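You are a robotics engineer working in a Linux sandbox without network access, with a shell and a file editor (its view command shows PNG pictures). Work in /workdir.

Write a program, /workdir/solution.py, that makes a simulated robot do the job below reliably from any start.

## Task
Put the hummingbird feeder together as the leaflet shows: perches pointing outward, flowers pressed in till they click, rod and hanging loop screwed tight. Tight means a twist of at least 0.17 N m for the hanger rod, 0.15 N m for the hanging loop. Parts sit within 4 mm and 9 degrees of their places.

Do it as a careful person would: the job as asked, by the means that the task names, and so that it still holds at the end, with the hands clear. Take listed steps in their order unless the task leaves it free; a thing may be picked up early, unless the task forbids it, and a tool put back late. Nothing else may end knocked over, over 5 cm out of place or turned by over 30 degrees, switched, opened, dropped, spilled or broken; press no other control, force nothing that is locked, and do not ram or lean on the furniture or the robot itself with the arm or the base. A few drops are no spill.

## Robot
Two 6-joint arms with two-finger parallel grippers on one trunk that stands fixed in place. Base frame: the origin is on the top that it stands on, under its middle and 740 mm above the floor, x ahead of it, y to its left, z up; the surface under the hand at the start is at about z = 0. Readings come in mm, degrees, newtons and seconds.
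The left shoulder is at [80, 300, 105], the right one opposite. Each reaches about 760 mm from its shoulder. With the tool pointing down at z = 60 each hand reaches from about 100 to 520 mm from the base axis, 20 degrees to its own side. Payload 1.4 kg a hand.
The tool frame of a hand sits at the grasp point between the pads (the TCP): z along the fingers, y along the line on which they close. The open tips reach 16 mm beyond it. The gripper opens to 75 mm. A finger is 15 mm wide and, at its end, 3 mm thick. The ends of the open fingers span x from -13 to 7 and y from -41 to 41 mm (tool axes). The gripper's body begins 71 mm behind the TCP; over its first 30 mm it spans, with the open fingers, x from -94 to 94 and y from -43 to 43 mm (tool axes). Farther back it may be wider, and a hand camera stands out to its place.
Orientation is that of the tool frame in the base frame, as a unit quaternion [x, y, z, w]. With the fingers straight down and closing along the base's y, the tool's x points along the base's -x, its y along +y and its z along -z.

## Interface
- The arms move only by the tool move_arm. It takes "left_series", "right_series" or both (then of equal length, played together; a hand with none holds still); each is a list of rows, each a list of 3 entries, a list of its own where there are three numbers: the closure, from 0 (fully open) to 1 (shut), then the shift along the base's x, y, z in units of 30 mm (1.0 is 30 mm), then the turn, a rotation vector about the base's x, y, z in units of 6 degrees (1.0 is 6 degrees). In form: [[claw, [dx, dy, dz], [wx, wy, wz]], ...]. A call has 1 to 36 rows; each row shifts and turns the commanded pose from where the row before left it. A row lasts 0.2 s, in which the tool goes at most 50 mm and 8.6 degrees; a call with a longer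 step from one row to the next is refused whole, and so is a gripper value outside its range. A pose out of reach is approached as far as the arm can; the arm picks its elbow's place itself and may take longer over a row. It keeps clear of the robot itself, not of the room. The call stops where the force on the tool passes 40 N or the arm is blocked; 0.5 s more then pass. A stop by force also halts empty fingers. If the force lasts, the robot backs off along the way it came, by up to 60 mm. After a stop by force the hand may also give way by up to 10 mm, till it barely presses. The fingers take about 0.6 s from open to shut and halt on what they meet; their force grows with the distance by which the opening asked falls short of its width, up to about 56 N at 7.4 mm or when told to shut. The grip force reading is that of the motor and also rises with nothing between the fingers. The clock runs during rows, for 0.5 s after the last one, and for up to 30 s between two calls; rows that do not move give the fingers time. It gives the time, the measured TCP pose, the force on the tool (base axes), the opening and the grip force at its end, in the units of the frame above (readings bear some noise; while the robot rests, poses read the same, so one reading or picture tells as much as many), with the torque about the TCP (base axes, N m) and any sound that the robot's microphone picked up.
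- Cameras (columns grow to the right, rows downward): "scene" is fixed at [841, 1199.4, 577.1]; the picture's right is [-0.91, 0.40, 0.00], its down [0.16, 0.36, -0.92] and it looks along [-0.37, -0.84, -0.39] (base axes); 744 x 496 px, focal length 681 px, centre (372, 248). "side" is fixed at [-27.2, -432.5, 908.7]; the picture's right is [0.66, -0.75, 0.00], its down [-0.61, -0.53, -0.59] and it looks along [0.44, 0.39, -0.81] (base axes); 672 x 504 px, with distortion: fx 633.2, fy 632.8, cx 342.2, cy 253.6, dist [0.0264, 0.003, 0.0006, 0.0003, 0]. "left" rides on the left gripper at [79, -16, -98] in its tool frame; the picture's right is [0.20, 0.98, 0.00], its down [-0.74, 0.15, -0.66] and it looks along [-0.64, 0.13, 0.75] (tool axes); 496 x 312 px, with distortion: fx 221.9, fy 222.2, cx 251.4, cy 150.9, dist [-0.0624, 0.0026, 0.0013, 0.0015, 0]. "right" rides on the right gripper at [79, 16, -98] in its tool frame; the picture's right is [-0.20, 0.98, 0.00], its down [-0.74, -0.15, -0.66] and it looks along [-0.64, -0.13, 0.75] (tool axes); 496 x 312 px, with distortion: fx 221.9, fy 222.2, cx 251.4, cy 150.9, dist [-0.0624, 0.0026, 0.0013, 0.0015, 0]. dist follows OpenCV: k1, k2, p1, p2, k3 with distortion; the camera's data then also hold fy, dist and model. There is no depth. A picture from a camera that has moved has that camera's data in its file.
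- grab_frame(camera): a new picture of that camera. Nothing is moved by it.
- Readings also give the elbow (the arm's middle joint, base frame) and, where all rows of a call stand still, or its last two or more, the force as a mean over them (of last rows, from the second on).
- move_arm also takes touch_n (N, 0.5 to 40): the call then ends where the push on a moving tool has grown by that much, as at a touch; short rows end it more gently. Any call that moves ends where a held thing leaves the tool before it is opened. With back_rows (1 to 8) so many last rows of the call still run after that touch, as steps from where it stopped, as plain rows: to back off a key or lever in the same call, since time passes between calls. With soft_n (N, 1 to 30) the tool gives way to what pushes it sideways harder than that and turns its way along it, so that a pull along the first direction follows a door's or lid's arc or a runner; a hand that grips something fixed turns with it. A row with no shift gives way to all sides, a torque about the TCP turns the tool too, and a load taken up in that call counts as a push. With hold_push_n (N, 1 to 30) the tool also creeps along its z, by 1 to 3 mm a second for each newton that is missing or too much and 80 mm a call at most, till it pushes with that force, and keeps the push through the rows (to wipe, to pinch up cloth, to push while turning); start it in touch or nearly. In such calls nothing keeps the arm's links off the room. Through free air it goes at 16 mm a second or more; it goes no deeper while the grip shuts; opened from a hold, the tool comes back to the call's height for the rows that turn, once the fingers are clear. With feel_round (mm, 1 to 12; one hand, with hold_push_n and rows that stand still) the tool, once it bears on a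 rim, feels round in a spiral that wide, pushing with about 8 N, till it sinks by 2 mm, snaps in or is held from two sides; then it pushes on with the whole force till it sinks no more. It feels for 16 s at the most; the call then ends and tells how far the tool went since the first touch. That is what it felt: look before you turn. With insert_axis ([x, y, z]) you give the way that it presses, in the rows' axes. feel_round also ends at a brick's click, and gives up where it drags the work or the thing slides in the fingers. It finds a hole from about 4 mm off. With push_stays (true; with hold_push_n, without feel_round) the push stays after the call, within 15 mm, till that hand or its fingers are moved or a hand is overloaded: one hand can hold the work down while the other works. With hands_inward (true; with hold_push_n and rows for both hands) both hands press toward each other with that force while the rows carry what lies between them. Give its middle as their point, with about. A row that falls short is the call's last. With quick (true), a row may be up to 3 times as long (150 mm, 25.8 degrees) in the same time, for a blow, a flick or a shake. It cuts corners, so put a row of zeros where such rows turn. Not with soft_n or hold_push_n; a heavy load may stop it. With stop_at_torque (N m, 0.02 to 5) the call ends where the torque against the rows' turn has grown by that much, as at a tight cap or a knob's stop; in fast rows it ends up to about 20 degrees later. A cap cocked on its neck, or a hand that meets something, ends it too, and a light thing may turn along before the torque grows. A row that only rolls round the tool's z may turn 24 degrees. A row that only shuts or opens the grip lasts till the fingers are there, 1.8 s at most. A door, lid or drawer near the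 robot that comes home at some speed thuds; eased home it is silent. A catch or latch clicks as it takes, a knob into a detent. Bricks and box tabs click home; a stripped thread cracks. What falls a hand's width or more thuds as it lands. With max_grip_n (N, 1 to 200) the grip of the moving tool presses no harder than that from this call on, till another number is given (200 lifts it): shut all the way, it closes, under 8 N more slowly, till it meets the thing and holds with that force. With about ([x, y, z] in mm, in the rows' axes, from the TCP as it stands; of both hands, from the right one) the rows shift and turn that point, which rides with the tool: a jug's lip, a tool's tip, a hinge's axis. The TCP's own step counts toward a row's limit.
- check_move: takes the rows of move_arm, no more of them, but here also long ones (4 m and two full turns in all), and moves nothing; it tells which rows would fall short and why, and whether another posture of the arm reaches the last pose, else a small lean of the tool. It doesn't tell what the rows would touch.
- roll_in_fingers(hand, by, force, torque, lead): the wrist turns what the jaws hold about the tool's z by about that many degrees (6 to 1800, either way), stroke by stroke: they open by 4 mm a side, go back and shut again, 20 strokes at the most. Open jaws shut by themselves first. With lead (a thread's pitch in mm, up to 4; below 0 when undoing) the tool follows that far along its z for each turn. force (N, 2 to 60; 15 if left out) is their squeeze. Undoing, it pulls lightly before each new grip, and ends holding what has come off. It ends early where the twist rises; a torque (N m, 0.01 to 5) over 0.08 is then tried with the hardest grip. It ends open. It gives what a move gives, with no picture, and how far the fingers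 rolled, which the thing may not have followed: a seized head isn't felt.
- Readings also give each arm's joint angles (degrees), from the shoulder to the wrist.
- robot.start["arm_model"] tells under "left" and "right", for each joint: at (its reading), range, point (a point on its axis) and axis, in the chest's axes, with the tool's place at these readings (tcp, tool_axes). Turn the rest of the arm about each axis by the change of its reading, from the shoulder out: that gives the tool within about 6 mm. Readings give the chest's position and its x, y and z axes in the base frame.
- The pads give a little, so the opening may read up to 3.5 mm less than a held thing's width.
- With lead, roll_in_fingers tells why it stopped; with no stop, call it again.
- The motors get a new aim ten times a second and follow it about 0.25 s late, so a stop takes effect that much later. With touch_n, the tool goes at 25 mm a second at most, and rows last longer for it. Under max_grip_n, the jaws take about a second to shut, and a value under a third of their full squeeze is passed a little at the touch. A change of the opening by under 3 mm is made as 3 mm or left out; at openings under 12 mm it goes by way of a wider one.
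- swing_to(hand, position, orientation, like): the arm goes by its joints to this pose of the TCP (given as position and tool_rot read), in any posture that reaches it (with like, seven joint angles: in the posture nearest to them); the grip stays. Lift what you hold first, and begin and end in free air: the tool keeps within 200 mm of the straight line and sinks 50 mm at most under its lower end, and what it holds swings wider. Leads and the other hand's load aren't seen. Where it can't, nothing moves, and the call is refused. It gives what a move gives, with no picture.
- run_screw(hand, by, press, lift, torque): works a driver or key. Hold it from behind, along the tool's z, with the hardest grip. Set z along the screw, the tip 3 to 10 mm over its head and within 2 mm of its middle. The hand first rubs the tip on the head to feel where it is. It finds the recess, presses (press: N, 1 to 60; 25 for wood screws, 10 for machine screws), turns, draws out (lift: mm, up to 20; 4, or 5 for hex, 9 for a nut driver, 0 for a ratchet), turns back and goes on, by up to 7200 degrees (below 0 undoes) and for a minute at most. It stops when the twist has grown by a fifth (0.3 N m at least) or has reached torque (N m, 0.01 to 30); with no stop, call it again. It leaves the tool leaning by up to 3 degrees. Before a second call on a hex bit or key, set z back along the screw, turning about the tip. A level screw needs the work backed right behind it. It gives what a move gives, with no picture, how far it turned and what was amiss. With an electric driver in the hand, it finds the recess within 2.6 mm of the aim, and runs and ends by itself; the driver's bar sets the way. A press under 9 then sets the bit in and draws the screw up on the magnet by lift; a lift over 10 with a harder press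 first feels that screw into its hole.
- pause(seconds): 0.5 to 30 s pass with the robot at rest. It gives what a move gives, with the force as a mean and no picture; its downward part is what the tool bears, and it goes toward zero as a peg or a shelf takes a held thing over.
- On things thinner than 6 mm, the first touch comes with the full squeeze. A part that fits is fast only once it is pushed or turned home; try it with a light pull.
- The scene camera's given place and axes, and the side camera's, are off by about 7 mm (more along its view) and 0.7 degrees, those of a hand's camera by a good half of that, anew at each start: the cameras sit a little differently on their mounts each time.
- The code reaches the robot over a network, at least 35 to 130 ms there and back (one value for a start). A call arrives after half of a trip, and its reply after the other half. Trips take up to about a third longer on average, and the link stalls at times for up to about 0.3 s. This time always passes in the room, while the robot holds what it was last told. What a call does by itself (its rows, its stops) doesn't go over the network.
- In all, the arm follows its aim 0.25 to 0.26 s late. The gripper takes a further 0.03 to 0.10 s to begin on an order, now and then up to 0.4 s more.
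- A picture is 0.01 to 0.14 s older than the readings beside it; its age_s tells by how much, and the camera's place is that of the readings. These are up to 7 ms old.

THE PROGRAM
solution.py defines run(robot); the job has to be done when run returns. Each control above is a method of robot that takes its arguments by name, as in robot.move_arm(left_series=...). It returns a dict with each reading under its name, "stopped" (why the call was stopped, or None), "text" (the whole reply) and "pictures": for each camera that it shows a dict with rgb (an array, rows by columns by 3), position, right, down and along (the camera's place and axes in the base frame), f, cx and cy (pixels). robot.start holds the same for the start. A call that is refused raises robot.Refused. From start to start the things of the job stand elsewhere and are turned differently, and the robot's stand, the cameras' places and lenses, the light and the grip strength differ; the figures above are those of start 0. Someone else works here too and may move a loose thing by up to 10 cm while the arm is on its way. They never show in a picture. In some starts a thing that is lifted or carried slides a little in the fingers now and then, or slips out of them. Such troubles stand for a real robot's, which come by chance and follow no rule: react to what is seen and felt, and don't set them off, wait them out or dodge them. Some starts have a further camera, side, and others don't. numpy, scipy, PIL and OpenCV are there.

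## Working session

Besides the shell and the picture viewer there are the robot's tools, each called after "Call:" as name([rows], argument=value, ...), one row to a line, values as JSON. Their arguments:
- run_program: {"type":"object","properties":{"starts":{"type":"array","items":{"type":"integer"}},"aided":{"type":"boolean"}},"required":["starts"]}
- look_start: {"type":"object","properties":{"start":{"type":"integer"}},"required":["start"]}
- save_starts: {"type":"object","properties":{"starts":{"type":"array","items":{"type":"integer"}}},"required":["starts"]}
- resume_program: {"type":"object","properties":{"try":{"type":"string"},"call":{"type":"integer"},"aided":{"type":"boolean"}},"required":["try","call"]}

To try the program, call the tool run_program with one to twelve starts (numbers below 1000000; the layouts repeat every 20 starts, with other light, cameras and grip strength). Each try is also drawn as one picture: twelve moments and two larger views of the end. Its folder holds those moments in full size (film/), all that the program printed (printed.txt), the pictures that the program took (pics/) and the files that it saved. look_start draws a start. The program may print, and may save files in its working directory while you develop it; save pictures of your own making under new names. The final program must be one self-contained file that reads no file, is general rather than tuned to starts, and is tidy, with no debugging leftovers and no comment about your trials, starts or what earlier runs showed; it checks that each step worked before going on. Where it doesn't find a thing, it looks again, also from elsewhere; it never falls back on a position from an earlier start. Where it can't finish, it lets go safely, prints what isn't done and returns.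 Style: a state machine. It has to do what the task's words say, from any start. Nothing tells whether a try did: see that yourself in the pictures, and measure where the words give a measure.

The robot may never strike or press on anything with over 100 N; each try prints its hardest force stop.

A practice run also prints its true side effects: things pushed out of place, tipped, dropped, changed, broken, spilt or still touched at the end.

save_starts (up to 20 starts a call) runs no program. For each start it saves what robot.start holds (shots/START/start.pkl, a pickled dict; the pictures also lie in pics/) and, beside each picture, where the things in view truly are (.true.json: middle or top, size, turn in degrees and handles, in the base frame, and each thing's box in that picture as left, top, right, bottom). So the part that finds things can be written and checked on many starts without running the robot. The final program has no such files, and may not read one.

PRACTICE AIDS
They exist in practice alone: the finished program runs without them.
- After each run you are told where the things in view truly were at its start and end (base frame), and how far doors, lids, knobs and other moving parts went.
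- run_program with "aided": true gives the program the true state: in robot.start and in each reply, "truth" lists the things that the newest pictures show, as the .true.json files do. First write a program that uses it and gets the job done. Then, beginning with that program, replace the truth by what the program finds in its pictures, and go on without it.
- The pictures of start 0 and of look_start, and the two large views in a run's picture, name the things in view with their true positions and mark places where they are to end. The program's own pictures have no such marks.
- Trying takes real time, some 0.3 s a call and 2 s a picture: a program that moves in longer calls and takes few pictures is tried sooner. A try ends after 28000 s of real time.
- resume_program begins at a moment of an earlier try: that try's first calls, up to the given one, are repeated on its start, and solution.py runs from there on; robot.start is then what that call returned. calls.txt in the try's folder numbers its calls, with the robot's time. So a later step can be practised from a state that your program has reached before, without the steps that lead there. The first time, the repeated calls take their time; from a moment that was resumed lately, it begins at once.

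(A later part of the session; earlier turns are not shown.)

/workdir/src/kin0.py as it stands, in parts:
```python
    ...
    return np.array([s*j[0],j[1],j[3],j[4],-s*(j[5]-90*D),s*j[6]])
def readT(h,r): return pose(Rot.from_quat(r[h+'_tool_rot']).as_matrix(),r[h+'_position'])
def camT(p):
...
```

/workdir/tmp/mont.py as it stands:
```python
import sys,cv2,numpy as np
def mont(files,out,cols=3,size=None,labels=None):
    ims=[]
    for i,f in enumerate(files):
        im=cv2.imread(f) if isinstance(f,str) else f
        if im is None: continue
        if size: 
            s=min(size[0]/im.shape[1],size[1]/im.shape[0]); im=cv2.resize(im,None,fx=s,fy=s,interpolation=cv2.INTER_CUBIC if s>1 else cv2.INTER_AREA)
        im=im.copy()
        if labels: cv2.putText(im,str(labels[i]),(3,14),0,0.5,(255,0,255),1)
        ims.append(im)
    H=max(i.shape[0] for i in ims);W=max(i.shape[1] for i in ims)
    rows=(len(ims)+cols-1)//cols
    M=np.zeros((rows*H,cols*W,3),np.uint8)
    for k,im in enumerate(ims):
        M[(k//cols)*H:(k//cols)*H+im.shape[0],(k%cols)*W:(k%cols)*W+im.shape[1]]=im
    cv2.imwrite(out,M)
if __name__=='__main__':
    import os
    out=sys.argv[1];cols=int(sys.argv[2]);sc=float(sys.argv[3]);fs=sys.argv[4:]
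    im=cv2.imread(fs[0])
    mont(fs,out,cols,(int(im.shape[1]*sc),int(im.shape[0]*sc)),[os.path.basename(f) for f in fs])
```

View /workdir/tmp/b.png

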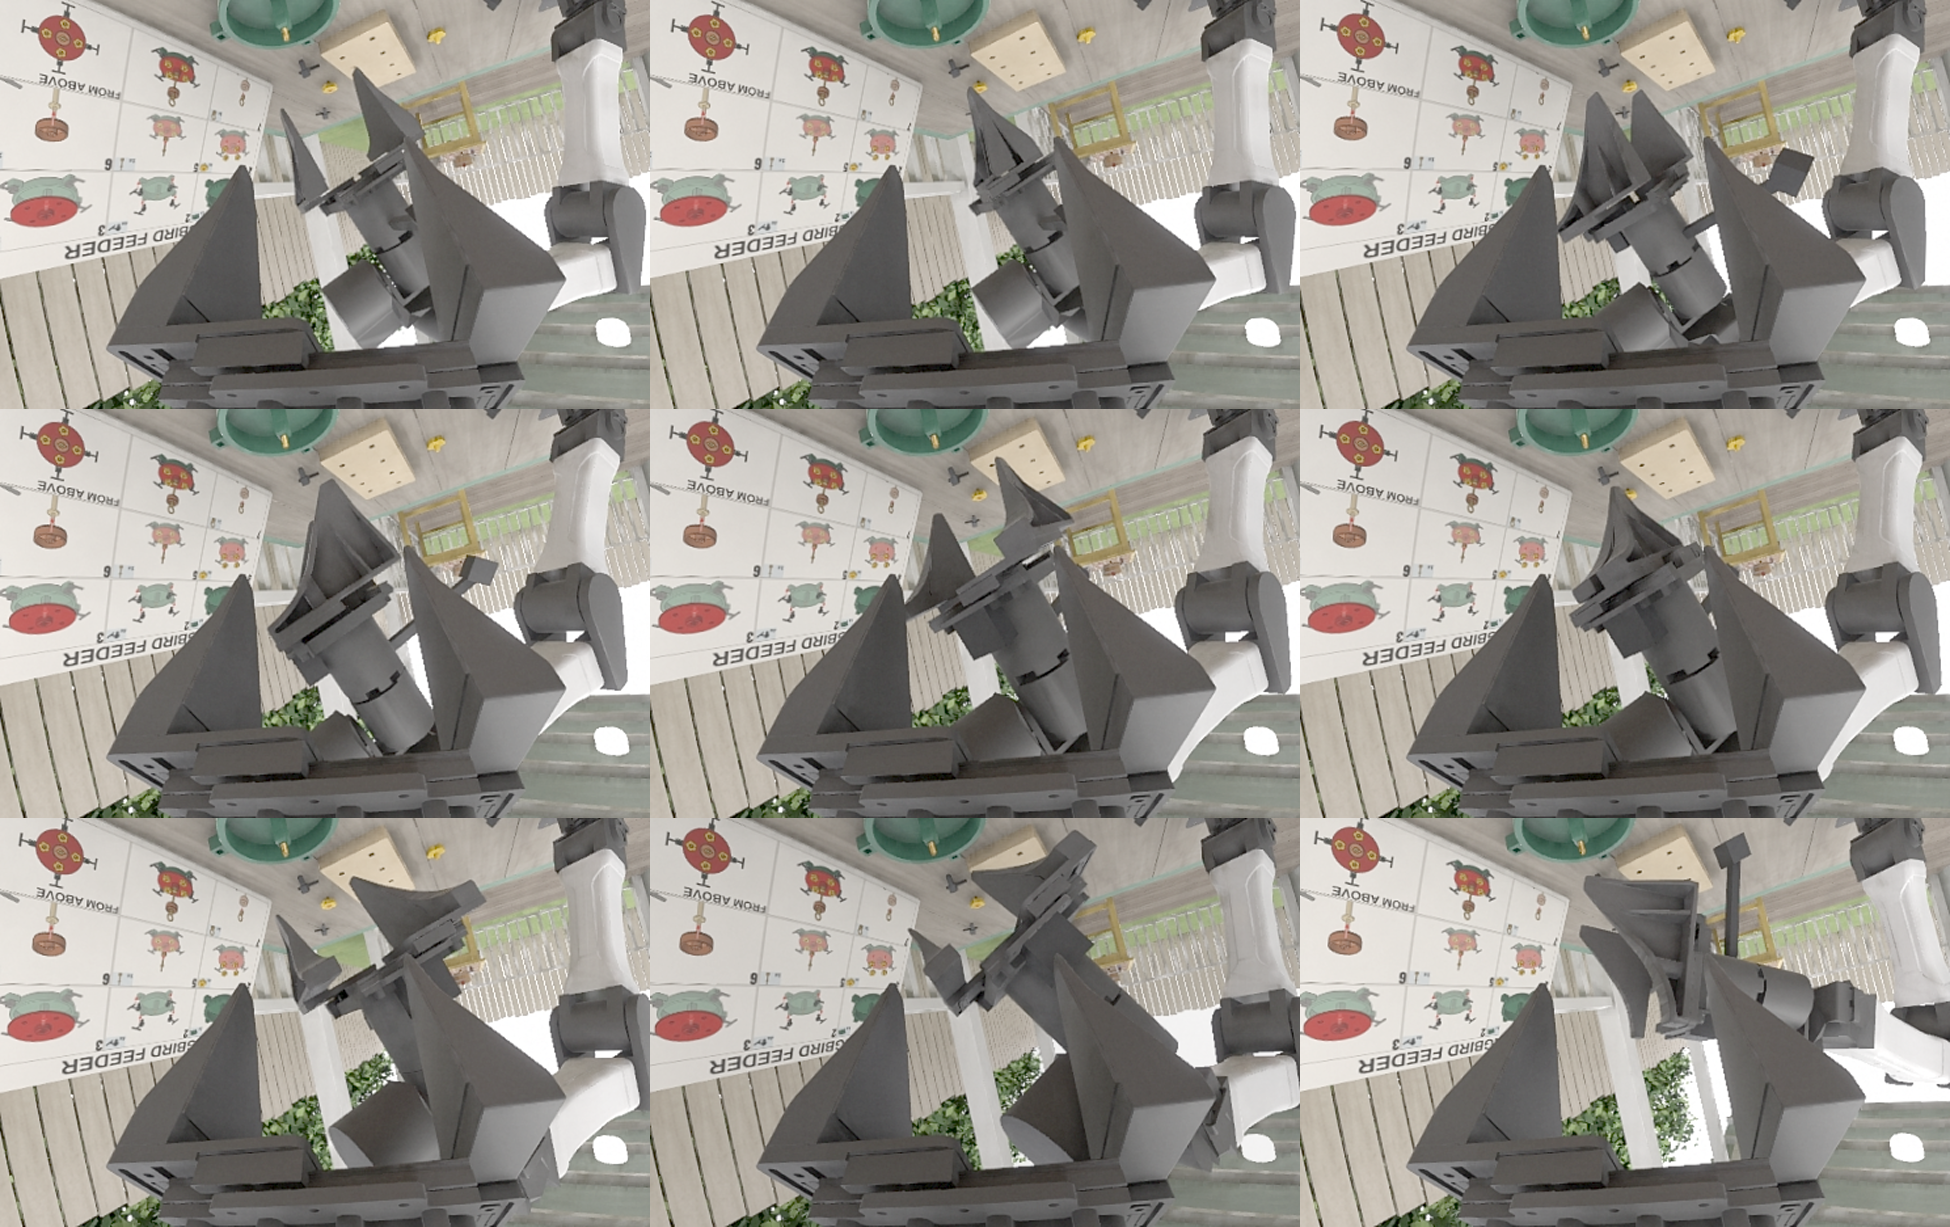

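```bash
cd /workdir; cat > src/p00_head.py <<'E'
"""Assembles the hummingbird feeder with two soft arms and their hand cameras."""
import itertools

import cv2
import numpy as np
from scipy.spatial.transform import Rotation

cv2.setNumThreads(1)

# ---------------------------------------------------------------- rigid motions
DEG = np.pi / 180
X_AXIS, Y_AXIS, UP = np.eye(3)
DOWNWARD = np.diag([-1.0, 1.0, -1.0])


def rx(a):
    c, s = np.cos(a), np.sin(a)
    return np.array([[1, 0, 0], [0, c, -s], [0, s, c]])


def ry(a):
    c, s = np.cos(a), np.sin(a)
    return np.array([[c, 0, s], [0, 1, 0], [-s, 0, c]])


def rz(a):
    c, s = np.cos(a), np.sin(a)
    return np.array([[c, -s, 0], [s, c, 0], [0, 0, 1]])


def rotation(vector):
    return cv2.Rodrigues(np.asarray(vector, float))[0]


def rotvec(R):
    return Rotation.from_matrix(R).as_rotvec()


def pose(R=None, p=(0, 0, 0)):
    T = np.eye(4)
    if R is not None:
        T[:3, :3] = R
    T[:3, 3] = p
    return T


def shift(x=0.0, y=0.0, z=0.0):
    return pose(None, (x, y, z))


def inv(T):
    return pose(T[:3, :3].T, -T[:3, :3].T @ T[:3, 3])


def apply(T, points):
    return np.asarray(points, float) @ T[:3, :3].T + T[:3, 3]


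def moved(T, by):
    return pose(T[:3, :3], T[:3, 3] + by)


def turned(T, R, about):
    return pose(R @ T[:3, :3], about + R @ (T[:3, 3] - about))


def norm(v):
    return float(np.linalg.norm(v))


def unit(v):
    v = np.asarray(v, float)
    return v / (np.linalg.norm(v, axis=-1, keepdims=True) + 1e-12)


def angle_between(a, b):
    return float(np.arccos(np.clip(unit(a) @ unit(b), -1, 1)))


def align(a, b):
    """The least rotation that takes direction a to direction b."""
    axis = np.cross(a, b)
    if norm(axis) < 1e-9:
        axis = np.cross(a, (0.3, 0.5, 0.8))
    return rotation(unit(axis) * angle_between(a, b))


def gap(A, B):
    """Distance (mm) and angle (degrees) between two poses."""
    cosine = (np.trace(A[:3, :3].T @ B[:3, :3]) - 1) / 2
    return norm(A[:3, 3] - B[:3, 3]), float(np.arccos(np.clip(cosine, -1, 1)) / DEG)


def blend(A, B, t):
    R = rotation(t * rotvec(B[:3, :3] @ A[:3, :3].T)) @ A[:3, :3]
    return pose(R, A[:3, 3] + t * (B[:3, 3] - A[:3, 3]))


def wrap(a, period=2 * np.pi):
    return (a + period / 2) % period - period / 2


def heading(v):
    return float(np.arctan2(v[1], v[0]))


def sigmoid(x):
    return 1 / (1 + np.exp(-np.clip(x, -30, 30)))


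E
cat > src/p10_mesh.py <<'E'
# ---------------------------------------------------------------- meshes
GREEN, RED, YELLOW, ORANGE, BRASS, COPPER, BLACK, WOOD, HOLE, FINGER, NOTHING = range(11)


class Mesh:
    """Closed triangle surfaces with a material for each face."""

    def __init__(self, V, F, material):
        self.V, self.F, self.material = V, F, material
        self.N = unit(np.cross(V[F[:, 1]] - V[F[:, 0]], V[F[:, 2]] - V[F[:, 0]]))
        self._edges = None

    def __add__(self, other):
        return Mesh(np.vstack([self.V, other.V]), np.vstack([self.F, other.F + len(self.V)]),
                    np.concatenate([self.material, other.material]))

    def at(self, T):
        return Mesh(apply(T, self.V), self.F, self.material)

    def edges(self):
        """Vertex pairs, the two faces of each, and whether it is sharp and convex."""
        if self._edges is None:
            half = np.vstack([self.F[:, [0, 1]], self.F[:, [1, 2]], self.F[:, [2, 0]]])
            face = np.tile(np.arange(len(self.F)), 3)
            order = np.argsort(half.min(1) * len(self.V) + half.max(1), kind="stable")
            E, f1, f2 = half[order[::2]], face[order[::2]], face[order[1::2]]
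            bend = (self.N[f1] * self.N[f2]).sum(1)
            convex = (np.cross(self.N[f1], self.N[f2]) * (self.V[E[:, 1]] - self.V[E[:, 0]])).sum(1) > 0
            keep = bend < 0.99999
            self._edges = E[keep], f1[keep], f2[keep], bend[keep] < 0.75, convex[keep]
        return self._edges


def union(meshes):
    return sum(meshes[1:], meshes[0])


def loft(rings, material, closed=False):
    """The solid through rings of equally many points that run anticlockwise, lowest first."""
    n, m = len(rings[0]), len(rings)
    i, j = np.arange(n), (np.arange(n) + 1) % n
    V, F = list(rings), []
    for k in range(m if closed else m - 1):
        a, b = k * n, (k + 1) % m * n
        F += [np.c_[a + i, a + j, b + j], np.c_[a + i, b + j, b + i]]
    if not closed:
        V += [rings[0].mean(0)[None], rings[-1].mean(0)[None]]
        F += [np.c_[j, i, 0 * i + m * n], np.c_[(m - 1) * n + i, (m - 1) * n + j, 0 * i + m * n + 1]]
    F = np.vstack(F)
    return Mesh(np.vstack(V), F, np.full(len(F), material))


def circle(r, z, n=24):
    a = np.arange(n) * 2 * np.pi / n
    r = r * (1 + (np.pi / n) ** 2 / 3)
    return np.c_[r * np.cos(a), r * np.sin(a), np.full(n, float(z))]


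def square(side, z, n=24):
    ring = circle(1, z, n)
    ring[:, :2] *= side / 2 / np.abs(ring[:, :2]).max(1, keepdims=True)
    return ring


def rect(x0, x1, y0, y1, z):
    return np.array([[x0, y0, z], [x1, y0, z], [x1, y1, z], [x0, y1, z]], float)


def box(x0, x1, y0, y1, z0, z1, material):
    return loft([rect(x0, x1, y0, y1, z0), rect(x0, x1, y0, y1, z1)], material)


def lathe(profile, material, n=24, closed=False):
    return loft([circle(r, z, n) for r, z in profile], material, closed)


def fourfold(mesh):
    return union([mesh.at(pose(rz(k * np.pi / 2))) for k in range(4)])


def cast(V, F, rays):
    """Face and depth at which rays from the origin meet a mesh; face -1 where they miss."""
    A, B, C = V[F[:, 0]], V[F[:, 1]], V[F[:, 2]]
    planes = np.stack([np.cross(B, C), np.cross(C, A), np.cross(A, B)])
    volume = (planes[0] * A).sum(1)
    flat = V[:, :2] / np.maximum(V[:, 2:], 1.0)
    near = (flat[F].max(1) >= rays[:, :2].min(0)) & (flat[F].min(1) <= rays[:, :2].max(0))
    front = np.flatnonzero((volume < -1e-6) & near.all(1))
    if not len(front):
        return np.full(len(rays), -1), np.full(len(rays), np.inf)
    planes = (planes[:, front] / volume[front, None]).astype(np.float32)
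    a, b, c = (rays.astype(np.float32) @ p.T for p in planes)
    nearness = (a + b + c) * (np.minimum(np.minimum(a, b), c) >= -1e-7)
    best = nearness.argmax(1)
    nearness = nearness[np.arange(len(rays)), best]
    return np.where(nearness > 0, front[best], -1), 1 / np.maximum(nearness, 1e-9)


E
cat > src/p20_view.py <<'E'
# ---------------------------------------------------------------- pictures
class View:
    """A picture, the pose T of its camera, and what stands in front of the things looked for."""

    def __init__(self, picture, T=None, blockers=None):
        self.rgb = np.asarray(picture["rgb"]).astype(np.float32)
        self.height, self.width = self.rgb.shape[:2]
        self.focal = np.array([picture["f"], picture.get("fy", picture["f"])], float)
        self.centre = np.array([picture["cx"], picture["cy"]], float) + PIXEL_ORIGIN
        self.dist = np.asarray(picture.get("dist", np.zeros(5)), float)
        self.T = stated_pose(picture) if T is None else T
        self.blockers = blockers
        self.white = None
        self._maps = {}

    def pixels(self, P):
        """Pixels of points that are given in the camera's frame."""
        x, y = (P[:, :2] / np.maximum(P[:, 2:], 1.0)).T
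        k1, k2, p1, p2, k3 = self.dist
        r2 = np.minimum(x * x + y * y, 3.0)
        k = 1 + r2 * (k1 + r2 * (k2 + r2 * k3))
        return np.c_[x * k + 2 * p1 * x * y + p2 * (r2 + 2 * x * x),
                     y * k + 2 * p2 * x * y + p1 * (r2 + 2 * y * y)] * self.focal + self.centre

    def project(self, points):
        return self.pixels(apply(inv(self.T), np.atleast_2d(points)))

    def rays(self, pixels):
        """Directions in the camera's frame, with a depth of one."""
        pixels = np.atleast_2d(pixels)
        rays = np.c_[(pixels - self.centre) / self.focal, np.ones(len(pixels))]
        for _ in range(8):
            rays[:, :2] += (pixels - self.pixels(rays)) / self.focal
        return rays

    def on_level(self, pixels, z):
        """Where the rays through pixels meet the level plane at height z."""
        d = self.rays(pixels) @ self.T[:3, :3].T
        return self.T[:3, 3] + d * ((z - self.T[2, 3]) / np.minimum(d[:, 2], -1e-3))[:, None]

    def inside(self, pixels, border=0):
        return ((pixels >= border) & (pixels <= np.array([self.width, self.height]) - 1 - border)).all(-1)

    def tones(self):
        """Log lightness, redness and yellowness of each pixel, measured from the table's."""
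        if "tones" not in self._maps:
            r, g, b = cv2.split(np.log(cv2.GaussianBlur(self.rgb, (0, 0), 0.6) + 8))
            tones = np.dstack([(r + g + b) / 3, r - g, g - b])
            if self.white is None:
                sample = tones[::4, ::4].reshape(-1, 3)
                plain = (np.abs(sample[:, 1]) < 0.22) & (np.abs(sample[:, 2]) < 0.3)
                plain &= sample[:, 0] > np.percentile(sample[:, 0], 80) - 0.7
                self.white = np.median(sample[plain] if plain.sum() > 50 else sample, 0)
            self._maps["tones"] = cv2.split(tones - self.white.astype(np.float32))
        return self._maps["tones"]

    def chance(self, material):
        """How much each pixel looks like a material, from 0 to 1."""
        if material not in self._maps:
            self._maps[material] = colour_chance(material, *self.tones()).astype(np.float32)
        return self._maps[material]


PIXEL_ORIGIN = 0.0


def stated_pose(picture):
    u, _, v = np.linalg.svd(np.stack([picture["right"], picture["down"], picture["along"]], 1))
    return pose(u @ v, picture["position"])


def colour_chance(material, light, red, yellow):
    if material == GREEN:
        return sigmoid((-red - 0.22) / 0.05)
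    if material == RED:
        return sigmoid((red - 0.45) / 0.08) * sigmoid((0.3 * red - yellow) / 0.06)
    if material == YELLOW:
        return sigmoid((yellow - 0.42) / 0.08) * sigmoid((0.08 + 0.16 * yellow - red) / 0.04)
    if material == BRASS:
        return sigmoid((yellow + 0.5 * red - 0.42) / 0.08) * sigmoid((0.8 * yellow - red) / 0.06)
    if material in (COPPER, ORANGE):
        return sigmoid((red - 0.26) / 0.05) * sigmoid((red - 0.45 * yellow) / 0.05)
    if material in (BLACK, FINGER):
        return sigmoid((-light - 0.6) / 0.12) * sigmoid((0.3 - np.hypot(red + 0.08, yellow + 0.1)) / 0.05)
    if material == WOOD:
        return sigmoid((yellow - 0.08) / 0.025) * sigmoid((0.45 - yellow) / 0.05) * sigmoid((0.25 - np.abs(red)) / 0.04)
    return np.full_like(light, 0.5)


def sample(image, pixels):
    pixels = pixels.astype(np.float32)
    return cv2.remap(image, pixels[..., 0], pixels[..., 1], cv2.INTER_LINEAR, borderMode=cv2.BORDER_REPLICATE)


# ---------------------------------------------------------------- fitting models to edges
class Outline:
    """Points on the edges of a posed mesh that a view can see, with what lies on either side."""

    def __init__(self, view, mesh, T, others=None, most=260):
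        C = inv(view.T) @ T
        V = apply(C, mesh.V)
        E, f1, f2, sharp, convex = mesh.edges()
        facing = ((mesh.N @ C[:3, :3].T) * V[mesh.F[:, 0]]).sum(1) < 0
        a, b = V[E[:, 0]], V[E[:, 1]]
        shown = np.where(facing[f1] == facing[f2], sharp & facing[f1], convex)
        shown = np.flatnonzero(shown & (np.minimum(a[:, 2], b[:, 2]) > 15))
        pa, pb = view.pixels(a[shown]), view.pixels(b[shown])
        length = np.linalg.norm(pb - pa, axis=1) * (view.inside(pa, -40) | view.inside(pb, -40))
        ends = np.cumsum(length)
        total = ends[-1] if len(ends) else 0.0
        self.spacing = max(1.5, total / most)
        along = np.arange(self.spacing / 2, total, self.spacing)
        k = np.searchsorted(ends, along)
        t = (1 - (ends[k] - along) / length[k])[:, None]
        self.edge, self.t = E[shown[k]], t
        P = a[shown[k]] * (1 - t) + b[shown[k]] * t
        self.pixel = view.pixels(P)
        tangent = unit(view.pixels(P + 0.3 * unit(b[shown[k]] - a[shown[k]])) - self.pixel)
        self.normal = np.c_[tangent[:, 1], -tangent[:, 0]]
        self.point = apply(inv(C), P)
        self.inner = self.outer = np.zeros(len(P), int)
        self.all = len(P)
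        if not len(P):
            return
        F, material, N = mesh.F, mesh.material, mesh.N @ C[:3, :3].T
        for extra in (None if others is None else others.at(inv(view.T)), view.blockers):
            if extra is not None:
                F, V = np.vstack([F, extra.F + len(V)]), np.vstack([V, extra.V])
                material, N = np.concatenate([material, extra.material]), np.vstack([N, extra.N])
        ray = P / P[:, 2:]
        aside = np.c_[1.3 * self.normal / view.focal, np.zeros(len(P))]
        face, depth = (v.reshape(3, -1) for v in cast(V, F, np.vstack([ray, ray - aside, ray + aside])))
        flip = depth[2] < depth[1]
        self.normal[flip] *= -1
        near, far = np.where(flip, face[2], face[1]), np.where(flip, face[1], face[2])
        material = np.append(material, NOTHING)
        self.inner, self.outer = material[near], material[far]
        step = np.abs(depth[1] - depth[2]) > 0.03 * P[:, 2]
        distinct = (self.inner != self.outer) | step | ((N[near] * N[far]).sum(1) < 0.85)
        own = ((near >= 0) & (near < len(mesh.F))) | ((far >= 0) & (far < len(mesh.F)))
        self.keep((depth[0] > P[:, 2] - 0.8) & (near >= 0) & own & distinct & view.inside(self.pixel, 2)
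                  & ~((self.inner == FINGER) & (self.outer != NOTHING)) & (self.inner != FINGER) | 
                  ((depth[0] > P[:, 2] - 0.8) & (near >= 0) & (near < len(mesh.F)) & distinct & view.inside(self.pixel, 2)))

    def keep(self, which):
        for name in ("edge", "t", "pixel", "normal", "point", "inner", "outer"):
            setattr(self, name, getattr(self, name)[which])

    def border(self):
        """Which points part two materials that differ in colour."""
        alike = np.isin(self.inner, (BLACK, FINGER)) & np.isin(self.outer, (BLACK, FINGER))
        return (self.inner != self.outer) & ~alike


def edge_candidates(view, outline, reach):
    """Offsets along each normal at which the picture has an edge, and how well each one suits."""
    steps = np.arange(-reach - 3, reach + 3.01, 0.5)
    line = outline.pixel[:, None] + steps[None, :, None] * outline.normal[:, None]
    beside = outline.normal[:, None, ::-1] * [1, -1]
    colour = (sample(view.rgb, line - beside) + sample(view.rgb, line) + sample(view.rgb, line + beside)) / 3
    slope = np.linalg.norm(colour[:, 8:-4] + colour[:, 7:-5] - colour[:, 5:-7] - colour[:, 4:-8], axis=2) / 2
    lightness = np.minimum(colour[:, 9:-3].mean(2), colour[:, 3:-9].mean(2))
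    before, middle, after = slope[:, :-2], slope[:, 1:-1], slope[:, 2:]
    peak = (middle > before) & (middle >= after)
    offset = steps[7:-7] + 0.25 * np.clip((after - before) / (2 * middle - before - after + 1e-6), -1, 1)
    strength = (middle / (5 + 0.12 * lightness[:, 1:-1])) ** 2
    suits = np.zeros_like(middle)
    border = outline.border()
    for inner, outer in set(zip(outline.inner, outline.outer)):
        rows = (outline.inner == inner) & (outline.outer == outer)
        mine = sample(view.chance(outer if inner == HOLE else inner), line[rows])
        low, high = (mine[:, 2:-12] + mine[:, 4:-10]) / 2, (mine[:, 12:-2] + mine[:, 10:-4]) / 2
        if inner == HOLE:
            suits[rows] = 0.8 * high
        elif outer == HOLE:
            suits[rows] = 0.8 * low
        elif border[rows][0]:
            suits[rows] = low * (1 - high) + 0.08 * low + 0.01
        else:
            suits[rows] = 0.4 * low * high
    return offset, peak * suits * strength / (1 + strength) * view.inside(line[:, 7:-7], 1)


def pixel_jacobian(view, T, outline, pivot):
    """Offsets of the outline's points along their normals, and their change with a small motion."""
    world = apply(T, outline.point)
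    P = apply(inv(view.T), world)
    n = outline.normal * view.focal
    along = np.c_[n, -(n * P[:, :2]).sum(1) / P[:, 2]] / P[:, 2:] @ view.T[:3, :3].T
    offset = ((view.pixels(P) - outline.pixel) * outline.normal).sum(1)
    return offset, np.c_[along, np.cross(world - pivot, along)]


def match(candidates, offset, blur):
    """Each point's distance to the edge that it most likely belongs to, and its weight."""
    where, suits = candidates
    miss = where - offset[:, None]
    weight = suits * np.exp(-0.5 * (miss / blur) ** 2)
    sharp = weight ** 2
    return (sharp * miss).sum(1) / (sharp.sum(1) + 1e-12), weight.sum(1) / (weight.sum(1) + 0.15)


def spread(shift_mm, turn_deg, axes=None):
    """The information matrix of a pose that is known to these tolerances along the given axes."""
    info = np.diag(1 / np.r_[np.broadcast_to(shift_mm, 3), np.broadcast_to(turn_deg, 3) * DEG] ** 2)
    frame = np.kron(np.eye(2), np.eye(3) if axes is None else axes)
    return frame @ info @ frame.T


def difference(T, prior, centre):
    return np.r_[apply(T, centre) - apply(prior, centre), rotvec(T[:3, :3] @ prior[:3, :3].T)]


class Fit:
    """A fitted pose T; score is the share of the model's border that the pictures bear out."""

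    def __init__(self, T, score=0.0, seen=0.0, info=None):
        self.T, self.score, self.seen, self.info = T, score, seen, info


def fit(views, mesh, T, info, others=None, reach=8, prior=None, centre=None, most=260):
    """Moves a mesh from pose T until its edges lie on those of the pictures."""
    prior = T if prior is None else prior
    centre = (mesh.V.min(0) + mesh.V.max(0)) / 2 if centre is None else centre
    for span in [r for r in (16, 8, 4) if r <= reach] + [2.5]:
        outlines = [(v, o) for v in views for o in [Outline(v, mesh, T, others, most)] if len(o.point)]
        if not outlines:
            return Fit(T)
        found = [edge_candidates(v, o, span) for v, o in outlines]
        for blur in np.geomspace(span * 0.55, max(span * 0.22, 0.6), 5):
            pivot = apply(T, centre)
            H, g = info.copy(), -info @ difference(T, prior, centre)
            good = count = 0.0
            for (view, outline), candidates in zip(outlines, found):
                offset, J = pixel_jacobian(view, T, outline, pivot)
                miss, weight = match(candidates, offset, blur)
                border = outline.border()
                good += outline.spacing * (weight[border] > 0.5).sum()
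                count += outline.spacing * border.sum()
                weight = weight * min(outline.spacing / 4, 1) / (0.7 * blur) ** 2
                H += J.T @ (J * weight[:, None])
                g += J.T @ (weight * miss)
            step = np.linalg.solve(H, g)
            T = moved(turned(T, rotation(step[3:]), pivot), step[:3])
    return Fit(T, good / max(count, 1), count, H)


def best_shift(view, mesh, T, reach, others=None):
    """Slides a mesh across the picture to where its colours agree best with it."""
    outline = Outline(view, mesh, T, others, 200)
    outline.keep(outline.border() & (outline.inner != HOLE))
    if len(outline.point) < 8:
        return T
    stride = max(1.5, reach / 14)
    steps = np.arange(-reach, reach + 0.1, stride)
    shifts = np.stack(np.meshgrid(steps, steps), -1).reshape(-1, 1, 2)
    score = -0.08 * len(outline.point) * (shifts[:, 0] ** 2).sum(1) / reach ** 2
    for material in set(outline.inner):
        rows = outline.inner == material
        at, across = outline.pixel[rows] + shifts, max(1.8, 0.8 * stride) * outline.normal[rows]
        score += (sample(view.chance(material), at - across) - sample(view.chance(material), at + across)).sum(1)
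    middle = outline.pixel.mean(0)
    before, after = view.rays([middle, middle + shifts[score.argmax(), 0]]) @ view.T[:3, :3].T
    return turned(T, align(before, after), view.T[:3, 3])


E
cat > tmp/dev.py <<'E'
import sys,glob,pickle,time,json,os
sys.path.insert(0,'/workdir/tmp')
for _f in sorted(glob.glob('/workdir/src/p[0-9][0-9]_*.py')): exec(compile(open(_f).read(),_f,'exec'))
from mont import mont
np.set_printoptions(precision=2,suppress=True,linewidth=200)
def overlay(view,items,half=None,size=380,gam=0.7,centre=None,others=None):
    """items: list of (mesh,T)"""
    outs=[Outline(view,m,T,others,500) for m,T in items]
    px=np.vstack([o.pixel for o in outs])
    if centre is None: centre=(px.min(0)+px.max(0))/2 if len(px) else view.centre
    if half is None: half=(px.max(0)-px.min(0)).max()/2+8 if len(px) else 100
    s=size/2/half
    M=np.array([[s,0,(half-centre[0])*s],[0,s,(half-centre[1])*s]],float)
    im=cv2.warpAffine(np.ascontiguousarray(view.rgb[:,:,::-1]),M,(size,size),flags=cv2.INTER_CUBIC)
    im=(255*(np.clip(im,0,255)/255.)**gam).astype(np.uint8)
    for o in outs:
        for p,b in zip(o.pixel,o.border()):
            q=(p-centre+half)*s
            cv2.circle(im,(int(q[0]*16),int(q[1]*16)),14,(255,0,255) if b else (255,255,0),-1,cv2.LINE_AA,4)
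    return im
def label(im,t):
    cv2.putText(im,str(t),(3,14),0,0.5,(0,0,0),3);cv2.putText(im,str(t),(3,14),0,0.5,(255,255,255),1);return im
E
cat > tmp/shapes.py <<'E'
from dev import *
def basin(p):
    bowl=lathe([(p['r0'],0),(p['ro'],p['z1']),(p['ro'],p['h']),(p['ri'],p['h']),(p['rf'],p['zf'])],GREEN,48)
    w=p['lw']/2
    lug=loft([rect(66,p['lx'],-w,w,p['lz0']),rect(66,p['lx'],-w,w,p['lz']),rect(p['sx']-p['s']/2,p['sx']+p['s']/2,-p['s']/2,p['s']/2,p['lz']),rect(p['sx']-p['s']/2,p['sx']+p['s']/2,-p['s']/2,p['s']/2,p['lz']-12)],GREEN)
    post=box(-p['pw']/2,p['pw']/2,-p['pw']/2,p['pw']/2,2,p['pz'],GREEN)
    return bowl+fourfold(lug)+post+lathe([(p['sr'],p['pz']-1),(p['sr'],p['top']-.8),(p['sr']-.8,p['top'])],BRASS,12)
BASIN=dict(r0=66,z1=8,ro=73,h=32,ri=65,rf=65,zf=5,lw=20,lx=95,lz0=0,lz=24,sx=85,s=9,pw=14,pz=54,sr=3,top=68)
def cover(p):
    m=loft([circle(p['r'],0,48),circle(p['r'],p['t'],48),circle(p['hr'],p['t'],48),circle(p['hr'],p['h'],48),square(p['s'],p['h'],48),square(p['s'],0,48)],RED,True)
    return m+fourfold(lathe([(p['fr'],p['t']-.5),(p['fr'],p['t']+.03)],HOLE,12).at(shift(p['fx'])))
COVER=dict(r=74.5,t=5,hr=14,h=20,s=14,fr=4,fx=50)
def flower(p):
    a=np.radians(np.arange(40)*9.);d=wrap(a,2*np.pi/5)
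    r=p['c']*np.cos(d)+np.sqrt(p['r']**2-(p['c']*np.sin(d))**2)
    ring=lambda z:np.c_[r*np.cos(a),r*np.sin(a),0*a+z]
    return loft([ring(p['z0']),ring(p['z1'])],YELLOW)+lathe([(p['tr'],0),(p['sr'],p['tz']),(p['sr'],p['z0']+1)],YELLOW,16)+lathe([(p['er'],p['z1']-1),(p['er'],p['top'])],ORANGE,16)
FLOWER=dict(c=8.5,r=7,z0=12,z1=20,tr=2.5,tz=3,sr=4,er=6,top=21)
def perch(p):
    sq=lambda s,z:rect(-s/2,s/2,-s/2,s/2,z)
    m=loft([sq(p['tip'],0),sq(p['peg'],p['tz']),sq(p['peg'],p['z0']+1)],BLACK)+box(-p['bx']/2,p['bx']/2,-p['by']/2,p['by']/2,p['z0'],p['top'],BLACK)
    m=m+lathe([(p['ar'],0),(p['ar'],p['L'])],BLACK,12).at(pose(ry(np.pi/2),(0,0,p['az'])))
    return m+lathe([(p['br'],-p['w']),(p['br'],p['w'])],BLACK,12).at(pose(rx(np.pi/2),(p['L'],0,p['az'])))
PERCH=dict(tip=6.5,peg=8,tz=3,z0=16,bx=13,by=13,top=31,ar=2.5,L=33,az=22,br=2.5,w=21)
def moat(p): return lathe([(p['r'],0),(p['r'],p['h']),(p['ri'],p['h']),(p['ri'],p['f']),(p['tr'],p['f']),(p['tr'],p['th']),(p['hr'],p['th']),(p['hr'],0)],COPPER,32,True)
MOAT=dict(r=25,h=20,ri=22,f=3,tr=7,th=20,hr=3.4)
def rod(p): return lathe([(p['br'],0),(p['br'],p['bz']),(p['r'],p['cz']),(p['r'],p['f0']),(p['fr'],p['f0']),(p['fr'],p['f1']),(p['tr'],p['f1']),(p['tr'],p['top'])],BRASS,20)
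ROD=dict(br=12,bz=16,r=4,cz=22,f0=72,fr=8,f1=75,tr=3,top=107)
def loop(p):
    m=lathe([(p['hr'],10),(p['hr'],0),(p['br'],0),(p['br'],p['bz']),(p['nr'],p['cz'])],BRASS,20)
    a=np.arange(10)*2*np.pi/10
    return m+lathe(list(zip(p['R']+p['r']*np.cos(a),p['r']*np.sin(a))),BRASS,20,True).at(pose(rx(np.pi/2),(0,0,p['z'])))
LOOP=dict(hr=3.2,br=10,bz=16,nr=4,cz=21,R=14,r=3,z=34)
def calibrate(make,p,views,Ts,fixed=(),rounds=6,sig=2.0,reach0=8):
    p=dict(p);p0=dict(p);keys=[k for k in p if k not in fixed];Ts=list(Ts)
    for it in range(rounds):
        m=make(p);dV=[(make({**p,k:p[k]+.01}).V-m.V)/.01 for k in keys]
        n=len(keys);H=np.eye(n)/sig**2;g=np.array([p0[k]-p[k] for k in keys])/sig**2;sc=[];res=[]
        for i,v in enumerate(views):
            f=fit([v],m,Ts[i],spread(10,8),reach=reach0 if it<2 else 4);T=Ts[i]=f.T;sc.append(f.score)
            o=Outline(v,m,T,None,600)
            if len(o.point)<10: continue
            blur=max(0.7,3*.7**it)
            off,J=pixel_jacobian(v,T,o,T[:3,3]);miss,w=match(edge_candidates(v,o,6),off,blur)
            Jp=np.stack([(((d[o.edge[:,0]]*(1-o.t)+d[o.edge[:,1]]*o.t)@T[:3,:3].T)*J[:,:3]).sum(1) for d in dV],1)
            res.append(np.sqrt((w*miss**2).sum()/w.sum()));w=w*min(o.spacing/4,1)/(.7*blur)**2
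            A=J.T@(J*w[:,None])+spread(10,8);B=J.T@(Jp*w[:,None]);Ai=np.linalg.inv(A)
            H+=Jp.T@(Jp*w[:,None])-B.T@Ai@B;g+=Jp.T@(w*miss)-B.T@Ai@(J.T@(w*miss))
        st=np.linalg.solve(H,g)
        for k,d in zip(keys,st):p[k]+=d
    sd=np.sqrt(np.diag(np.linalg.inv(H)))
    print(' '.join('%s=%.2f(%.2f)'%(k,p[k],s) for k,s in zip(keys,sd)));print(np.array(sc),np.array(res))
    return p,Ts
E
cat > tmp/c1.py <<'E'
from shapes import *
L=pickle.load(open('runs/004_start0/log.pkl','rb'))+pickle.load(open('runs/006_start0/log.pkl','rb'))
def V(tag): return [View(l['pic']) for l in L if l['tag']==tag]
ims=[]
def go(make,p,views,T,fixed,yaws=(0,),sh=30,**k):
    m=make(p);Ts=[]
    for v in views:
        best=None
        for y in yaws:
            T0=best_shift(v,m,T@pose(rz(y*DEG)),sh)
            f=fit([v],m,T0,spread(8,4),reach=8)
            if best is None or f.score>best.score:best=f
        Ts.append(best.T)
    p,Ts=calibrate(make,p,views,Ts,fixed,**k)
    for v,T in list(zip(views,Ts))[:5]: ims.append(overlay(v,[(make(p),T)]))
    return p,Ts
t=time.time()
go(basin,BASIN,V('basin')[7:]+V('basin')[:7],pose(rz(-9*DEG),(428,37,0)),('lx','lz0'),rounds=9,sig=4);print(time.time()-t)
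go(cover,COVER,V('cover')[:7],pose(rz(-66*DEG),(224,-247,0)),('r',),(0,45))
go(moat,MOAT,V('moat'),pose(rx(15*DEG),(504,-377,6)),('r',))
go(rod,ROD,V('rod'),pose(None,(470,-210,12)),('top',),rounds=9,sig=4)
mont(ims,'tmp/a.png',5)
E
python3 tmp/c1.py
```

```text
r0=64.66(0.07) z1=13.24(0.20) ro=71.27(0.03) h=26.23(0.06) ri=63.58(0.03) rf=63.71(0.06) zf=-0.01(0.09) lw=17.54(0.06) lz=18.01(0.06) sx=86.35(0.06) s=8.80(0.06) pw=14.16(0.04) pz=42.96(0.10) sr=2.89(0.02) top=59.79(0.10)
[1.   0.94 0.93 0.88 0.85 0.81 0.82 0.95 0.96 0.98 0.89 0.83 0.63 0.53] [0.28 0.36 0.32 0.29 0.32 0.3  0.32 0.22 0.3  0.27 0.25 0.24 0.54 0.38]
2.6816391944885254
t=5.60(0.11) hr=16.83(0.03) h=19.37(0.12) s=15.08(0.08) fr=5.00(0.03) fx=50.18(0.04)
[0.97 0.98 0.99 0.93 0.99 0.99 0.91] [0.22 0.26 0.21 0.26 0.19 0.2  0.25]
h=19.24(0.06) ri=22.52(0.04) f=3.00(0.13) tr=7.32(0.05) th=19.31(0.08) hr=3.43(0.10)
[0.96 0.95 0.92 0.9  1.  ] [0.35 0.43 0.5  0.44 0.33]
br=12.66(0.12) bz=14.26(0.21) r=3.97(0.07) cz=20.65(0.35) f0=72.07(0.29) fr=9.33(0.14) f1=75.47(0.22) tr=2.74(0.07)
[0.92 0.87 1.   0.97 0.88 0.98] [0.31 0.45 0.29 0.39 0.49 0.36]
```

View /workdir/tmp/a.png

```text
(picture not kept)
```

```bash
cd /workdir
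cat > tmp/c2.py <<'E'
exec(open('tmp/c1.py').read().split('t=time.time()')[0])
BASIN=dict(r0=65,z1=21,ro=71.5,h=34.4,ri=63.7,rf=63.8,zf=8.2,lw=17.6,lx=95,lz0=8.2,lz=26.2,sx=86.3,s=8.8,pw=14.1,pz=51,sr=2.9,top=68)
pb,Ts=go(basin,BASIN,V('basin')[7:]+V('basin')[:5],pose(rz(-9*DEG),(428,37,0)),('lx','top'),rounds=9,sig=4);ims.clear()
for v,T in zip(V('basin')[7:]+V('basin')[:5],Ts):
    C=pose(rz(-9*DEG),(428,37,0))@inv(T)@v.T
    X=pose(np.array([[.202,-.739,-.643],[.979,.153,.132],[0,-.657,.754]]),(79,-16,-98))
    print('tcp err',(C@inv(X))[:3,3]-(v.T@inv(X))[:3,3],'rot err cam->tool',X[:3,:3]@rotvec(v.T[:3,:3].T@C[:3,:3])/DEG, 'world',rotvec(C[:3,:3]@v.T[:3,:3].T)/DEG)
go(flower,FLOWER,V('flower'),pose(rz(-150*DEG),(265,126,0)),('top',),range(0,72,12))
go(flower,FLOWER,V('flower180')[:2],pose(rz(-56*DEG)@rx(np.pi),(275,313,21)),('top',),range(0,72,12))
Tp=pose(rz(81*DEG)@ry(37*DEG),(498,214,6))@shift(-14.5,0,-15.5)
go(perch,PERCH,V('perch')[1:6],Tp,('w',),rounds=10,sig=3)
best=[]
for y in (135+90,135-90):
    Tl=pose(rz(135*DEG)@rx((y-135)/90*101*DEG),(510,-124,8))@shift(0,0,-25.5)
    best.append((fit([V('loop')[0]],loop(LOOP),best_shift(V('loop')[0],loop(LOOP),Tl,30),spread(8,4)).score,Tl))
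go(loop,LOOP,V('loop'),max(best,key=lambda x:x[0])[1],('z',),rounds=10)
mont(ims,'tmp/a.png',6,(320,320))
E
python3 tmp/c2.py
```

```text
r0=57.12(0.15) z1=28.90(0.20) ro=71.29(0.04) h=34.40(0.09) ri=63.56(0.04) rf=63.77(0.06) zf=8.05(0.13) lw=17.57(0.06) lz0=8.30(0.13) lz=26.17(0.10) sx=86.39(0.06) s=8.84(0.06) pw=14.13(0.04) pz=51.15(0.07) sr=2.89(0.02)
[0.99 0.92 0.82 0.96 0.68 0.75 0.89 0.93 0.98 0.94 0.89 0.85] [0.28 0.36 0.36 0.28 0.35 0.31 0.32 0.22 0.29 0.25 0.25 0.26]
tcp err [-0.62  0.73 -1.64] rot err cam->tool [ 0.33 -1.77 -2.71] world [1.92 0.54 2.57]
tcp err [-0.68  0.69 -0.28] rot err cam->tool [ 0.31 -1.36 -2.68] world [ 0.45 -0.8   2.88]
tcp err [-1.85  1.25  1.54] rot err cam->tool [-0.41 -1.11 -2.73] world [-1.02 -1.02  2.6 ]
tcp err [-0.63  1.44  1.24] rot err cam->tool [-1.31 -0.47 -2.63] world [ 0.54 -0.93  2.77]
tcp err [-1.87  2.58  0.21] rot err cam->tool [-1.28 -0.02 -2.39] world [0.18 0.7  2.61]
tcp err [-0.26  1.66 -0.52] rot err cam->tool [-0.84  1.14 -2.33] world [1.13 0.96 2.28]
tcp err [0.61 1.72 1.59] rot err cam->tool [-0.29  1.32 -2.74] world [ 0.61 -0.26  2.99]
tcp err [-1.18  0.82 -1.25] rot err cam->tool [-1.   -0.43 -2.46] world [-0.35 -0.02  2.66]
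tcp err [-1.07 -0.07 -2.25] rot err cam->tool [-0.87 -0.89 -2.45] world [0.06 1.32 2.41]
tcp err [-0.73  1.9   1.2 ] rot err cam->tool [-0.9   0.77 -2.48] world [-0.69  0.59  2.59]
tcp err [ 1.19  1.6  -1.54] rot err cam->tool [-1.06  1.46 -2.76] world [1.35 0.71 2.92]
tcp err [-0.14  2.18  1.29] rot err cam->tool [-0.46  1.24 -2.48] world [-0.36  0.8   2.67]
c=7.80(0.16) r=7.43(0.14) z0=11.39(0.17) z1=19.26(0.09) tr=2.45(0.39) tz=3.32(0.67) sr=4.46(0.32) er=4.95(0.11)
[0.93 0.93 0.94 0.94 0.98] [0.31 0.35 0.32 0.38 0.32]
c=8.35(0.39) r=7.89(0.37) z0=11.75(0.53) z1=19.50(0.86) tr=2.95(0.19) tz=2.84(0.54) sr=4.40(0.22) er=6.00(2.00)
[1. 1.] [0.25 0.24]
tip=6.66(0.80) peg=8.11(0.18) tz=3.53(1.20) z0=16.45(0.61) bx=13.38(0.17) by=13.36(0.19) top=29.25(0.62) ar=2.87(0.07) L=32.31(0.26) az=24.91(0.62) br=2.84(0.05)
[0.94 0.88 0.88 0.87 0.78] [0.26 0.27 0.24 0.28 0.22]
hr=3.36(0.10) br=10.36(0.06) bz=14.04(0.10) nr=4.04(0.31) cz=21.03(0.26) R=14.23(0.06) r=2.31(0.03)
[0.87 0.89 0.82 0.9  0.83 0.88] [0.42 0.43 0.34 0.49 0.42 0.49]
```

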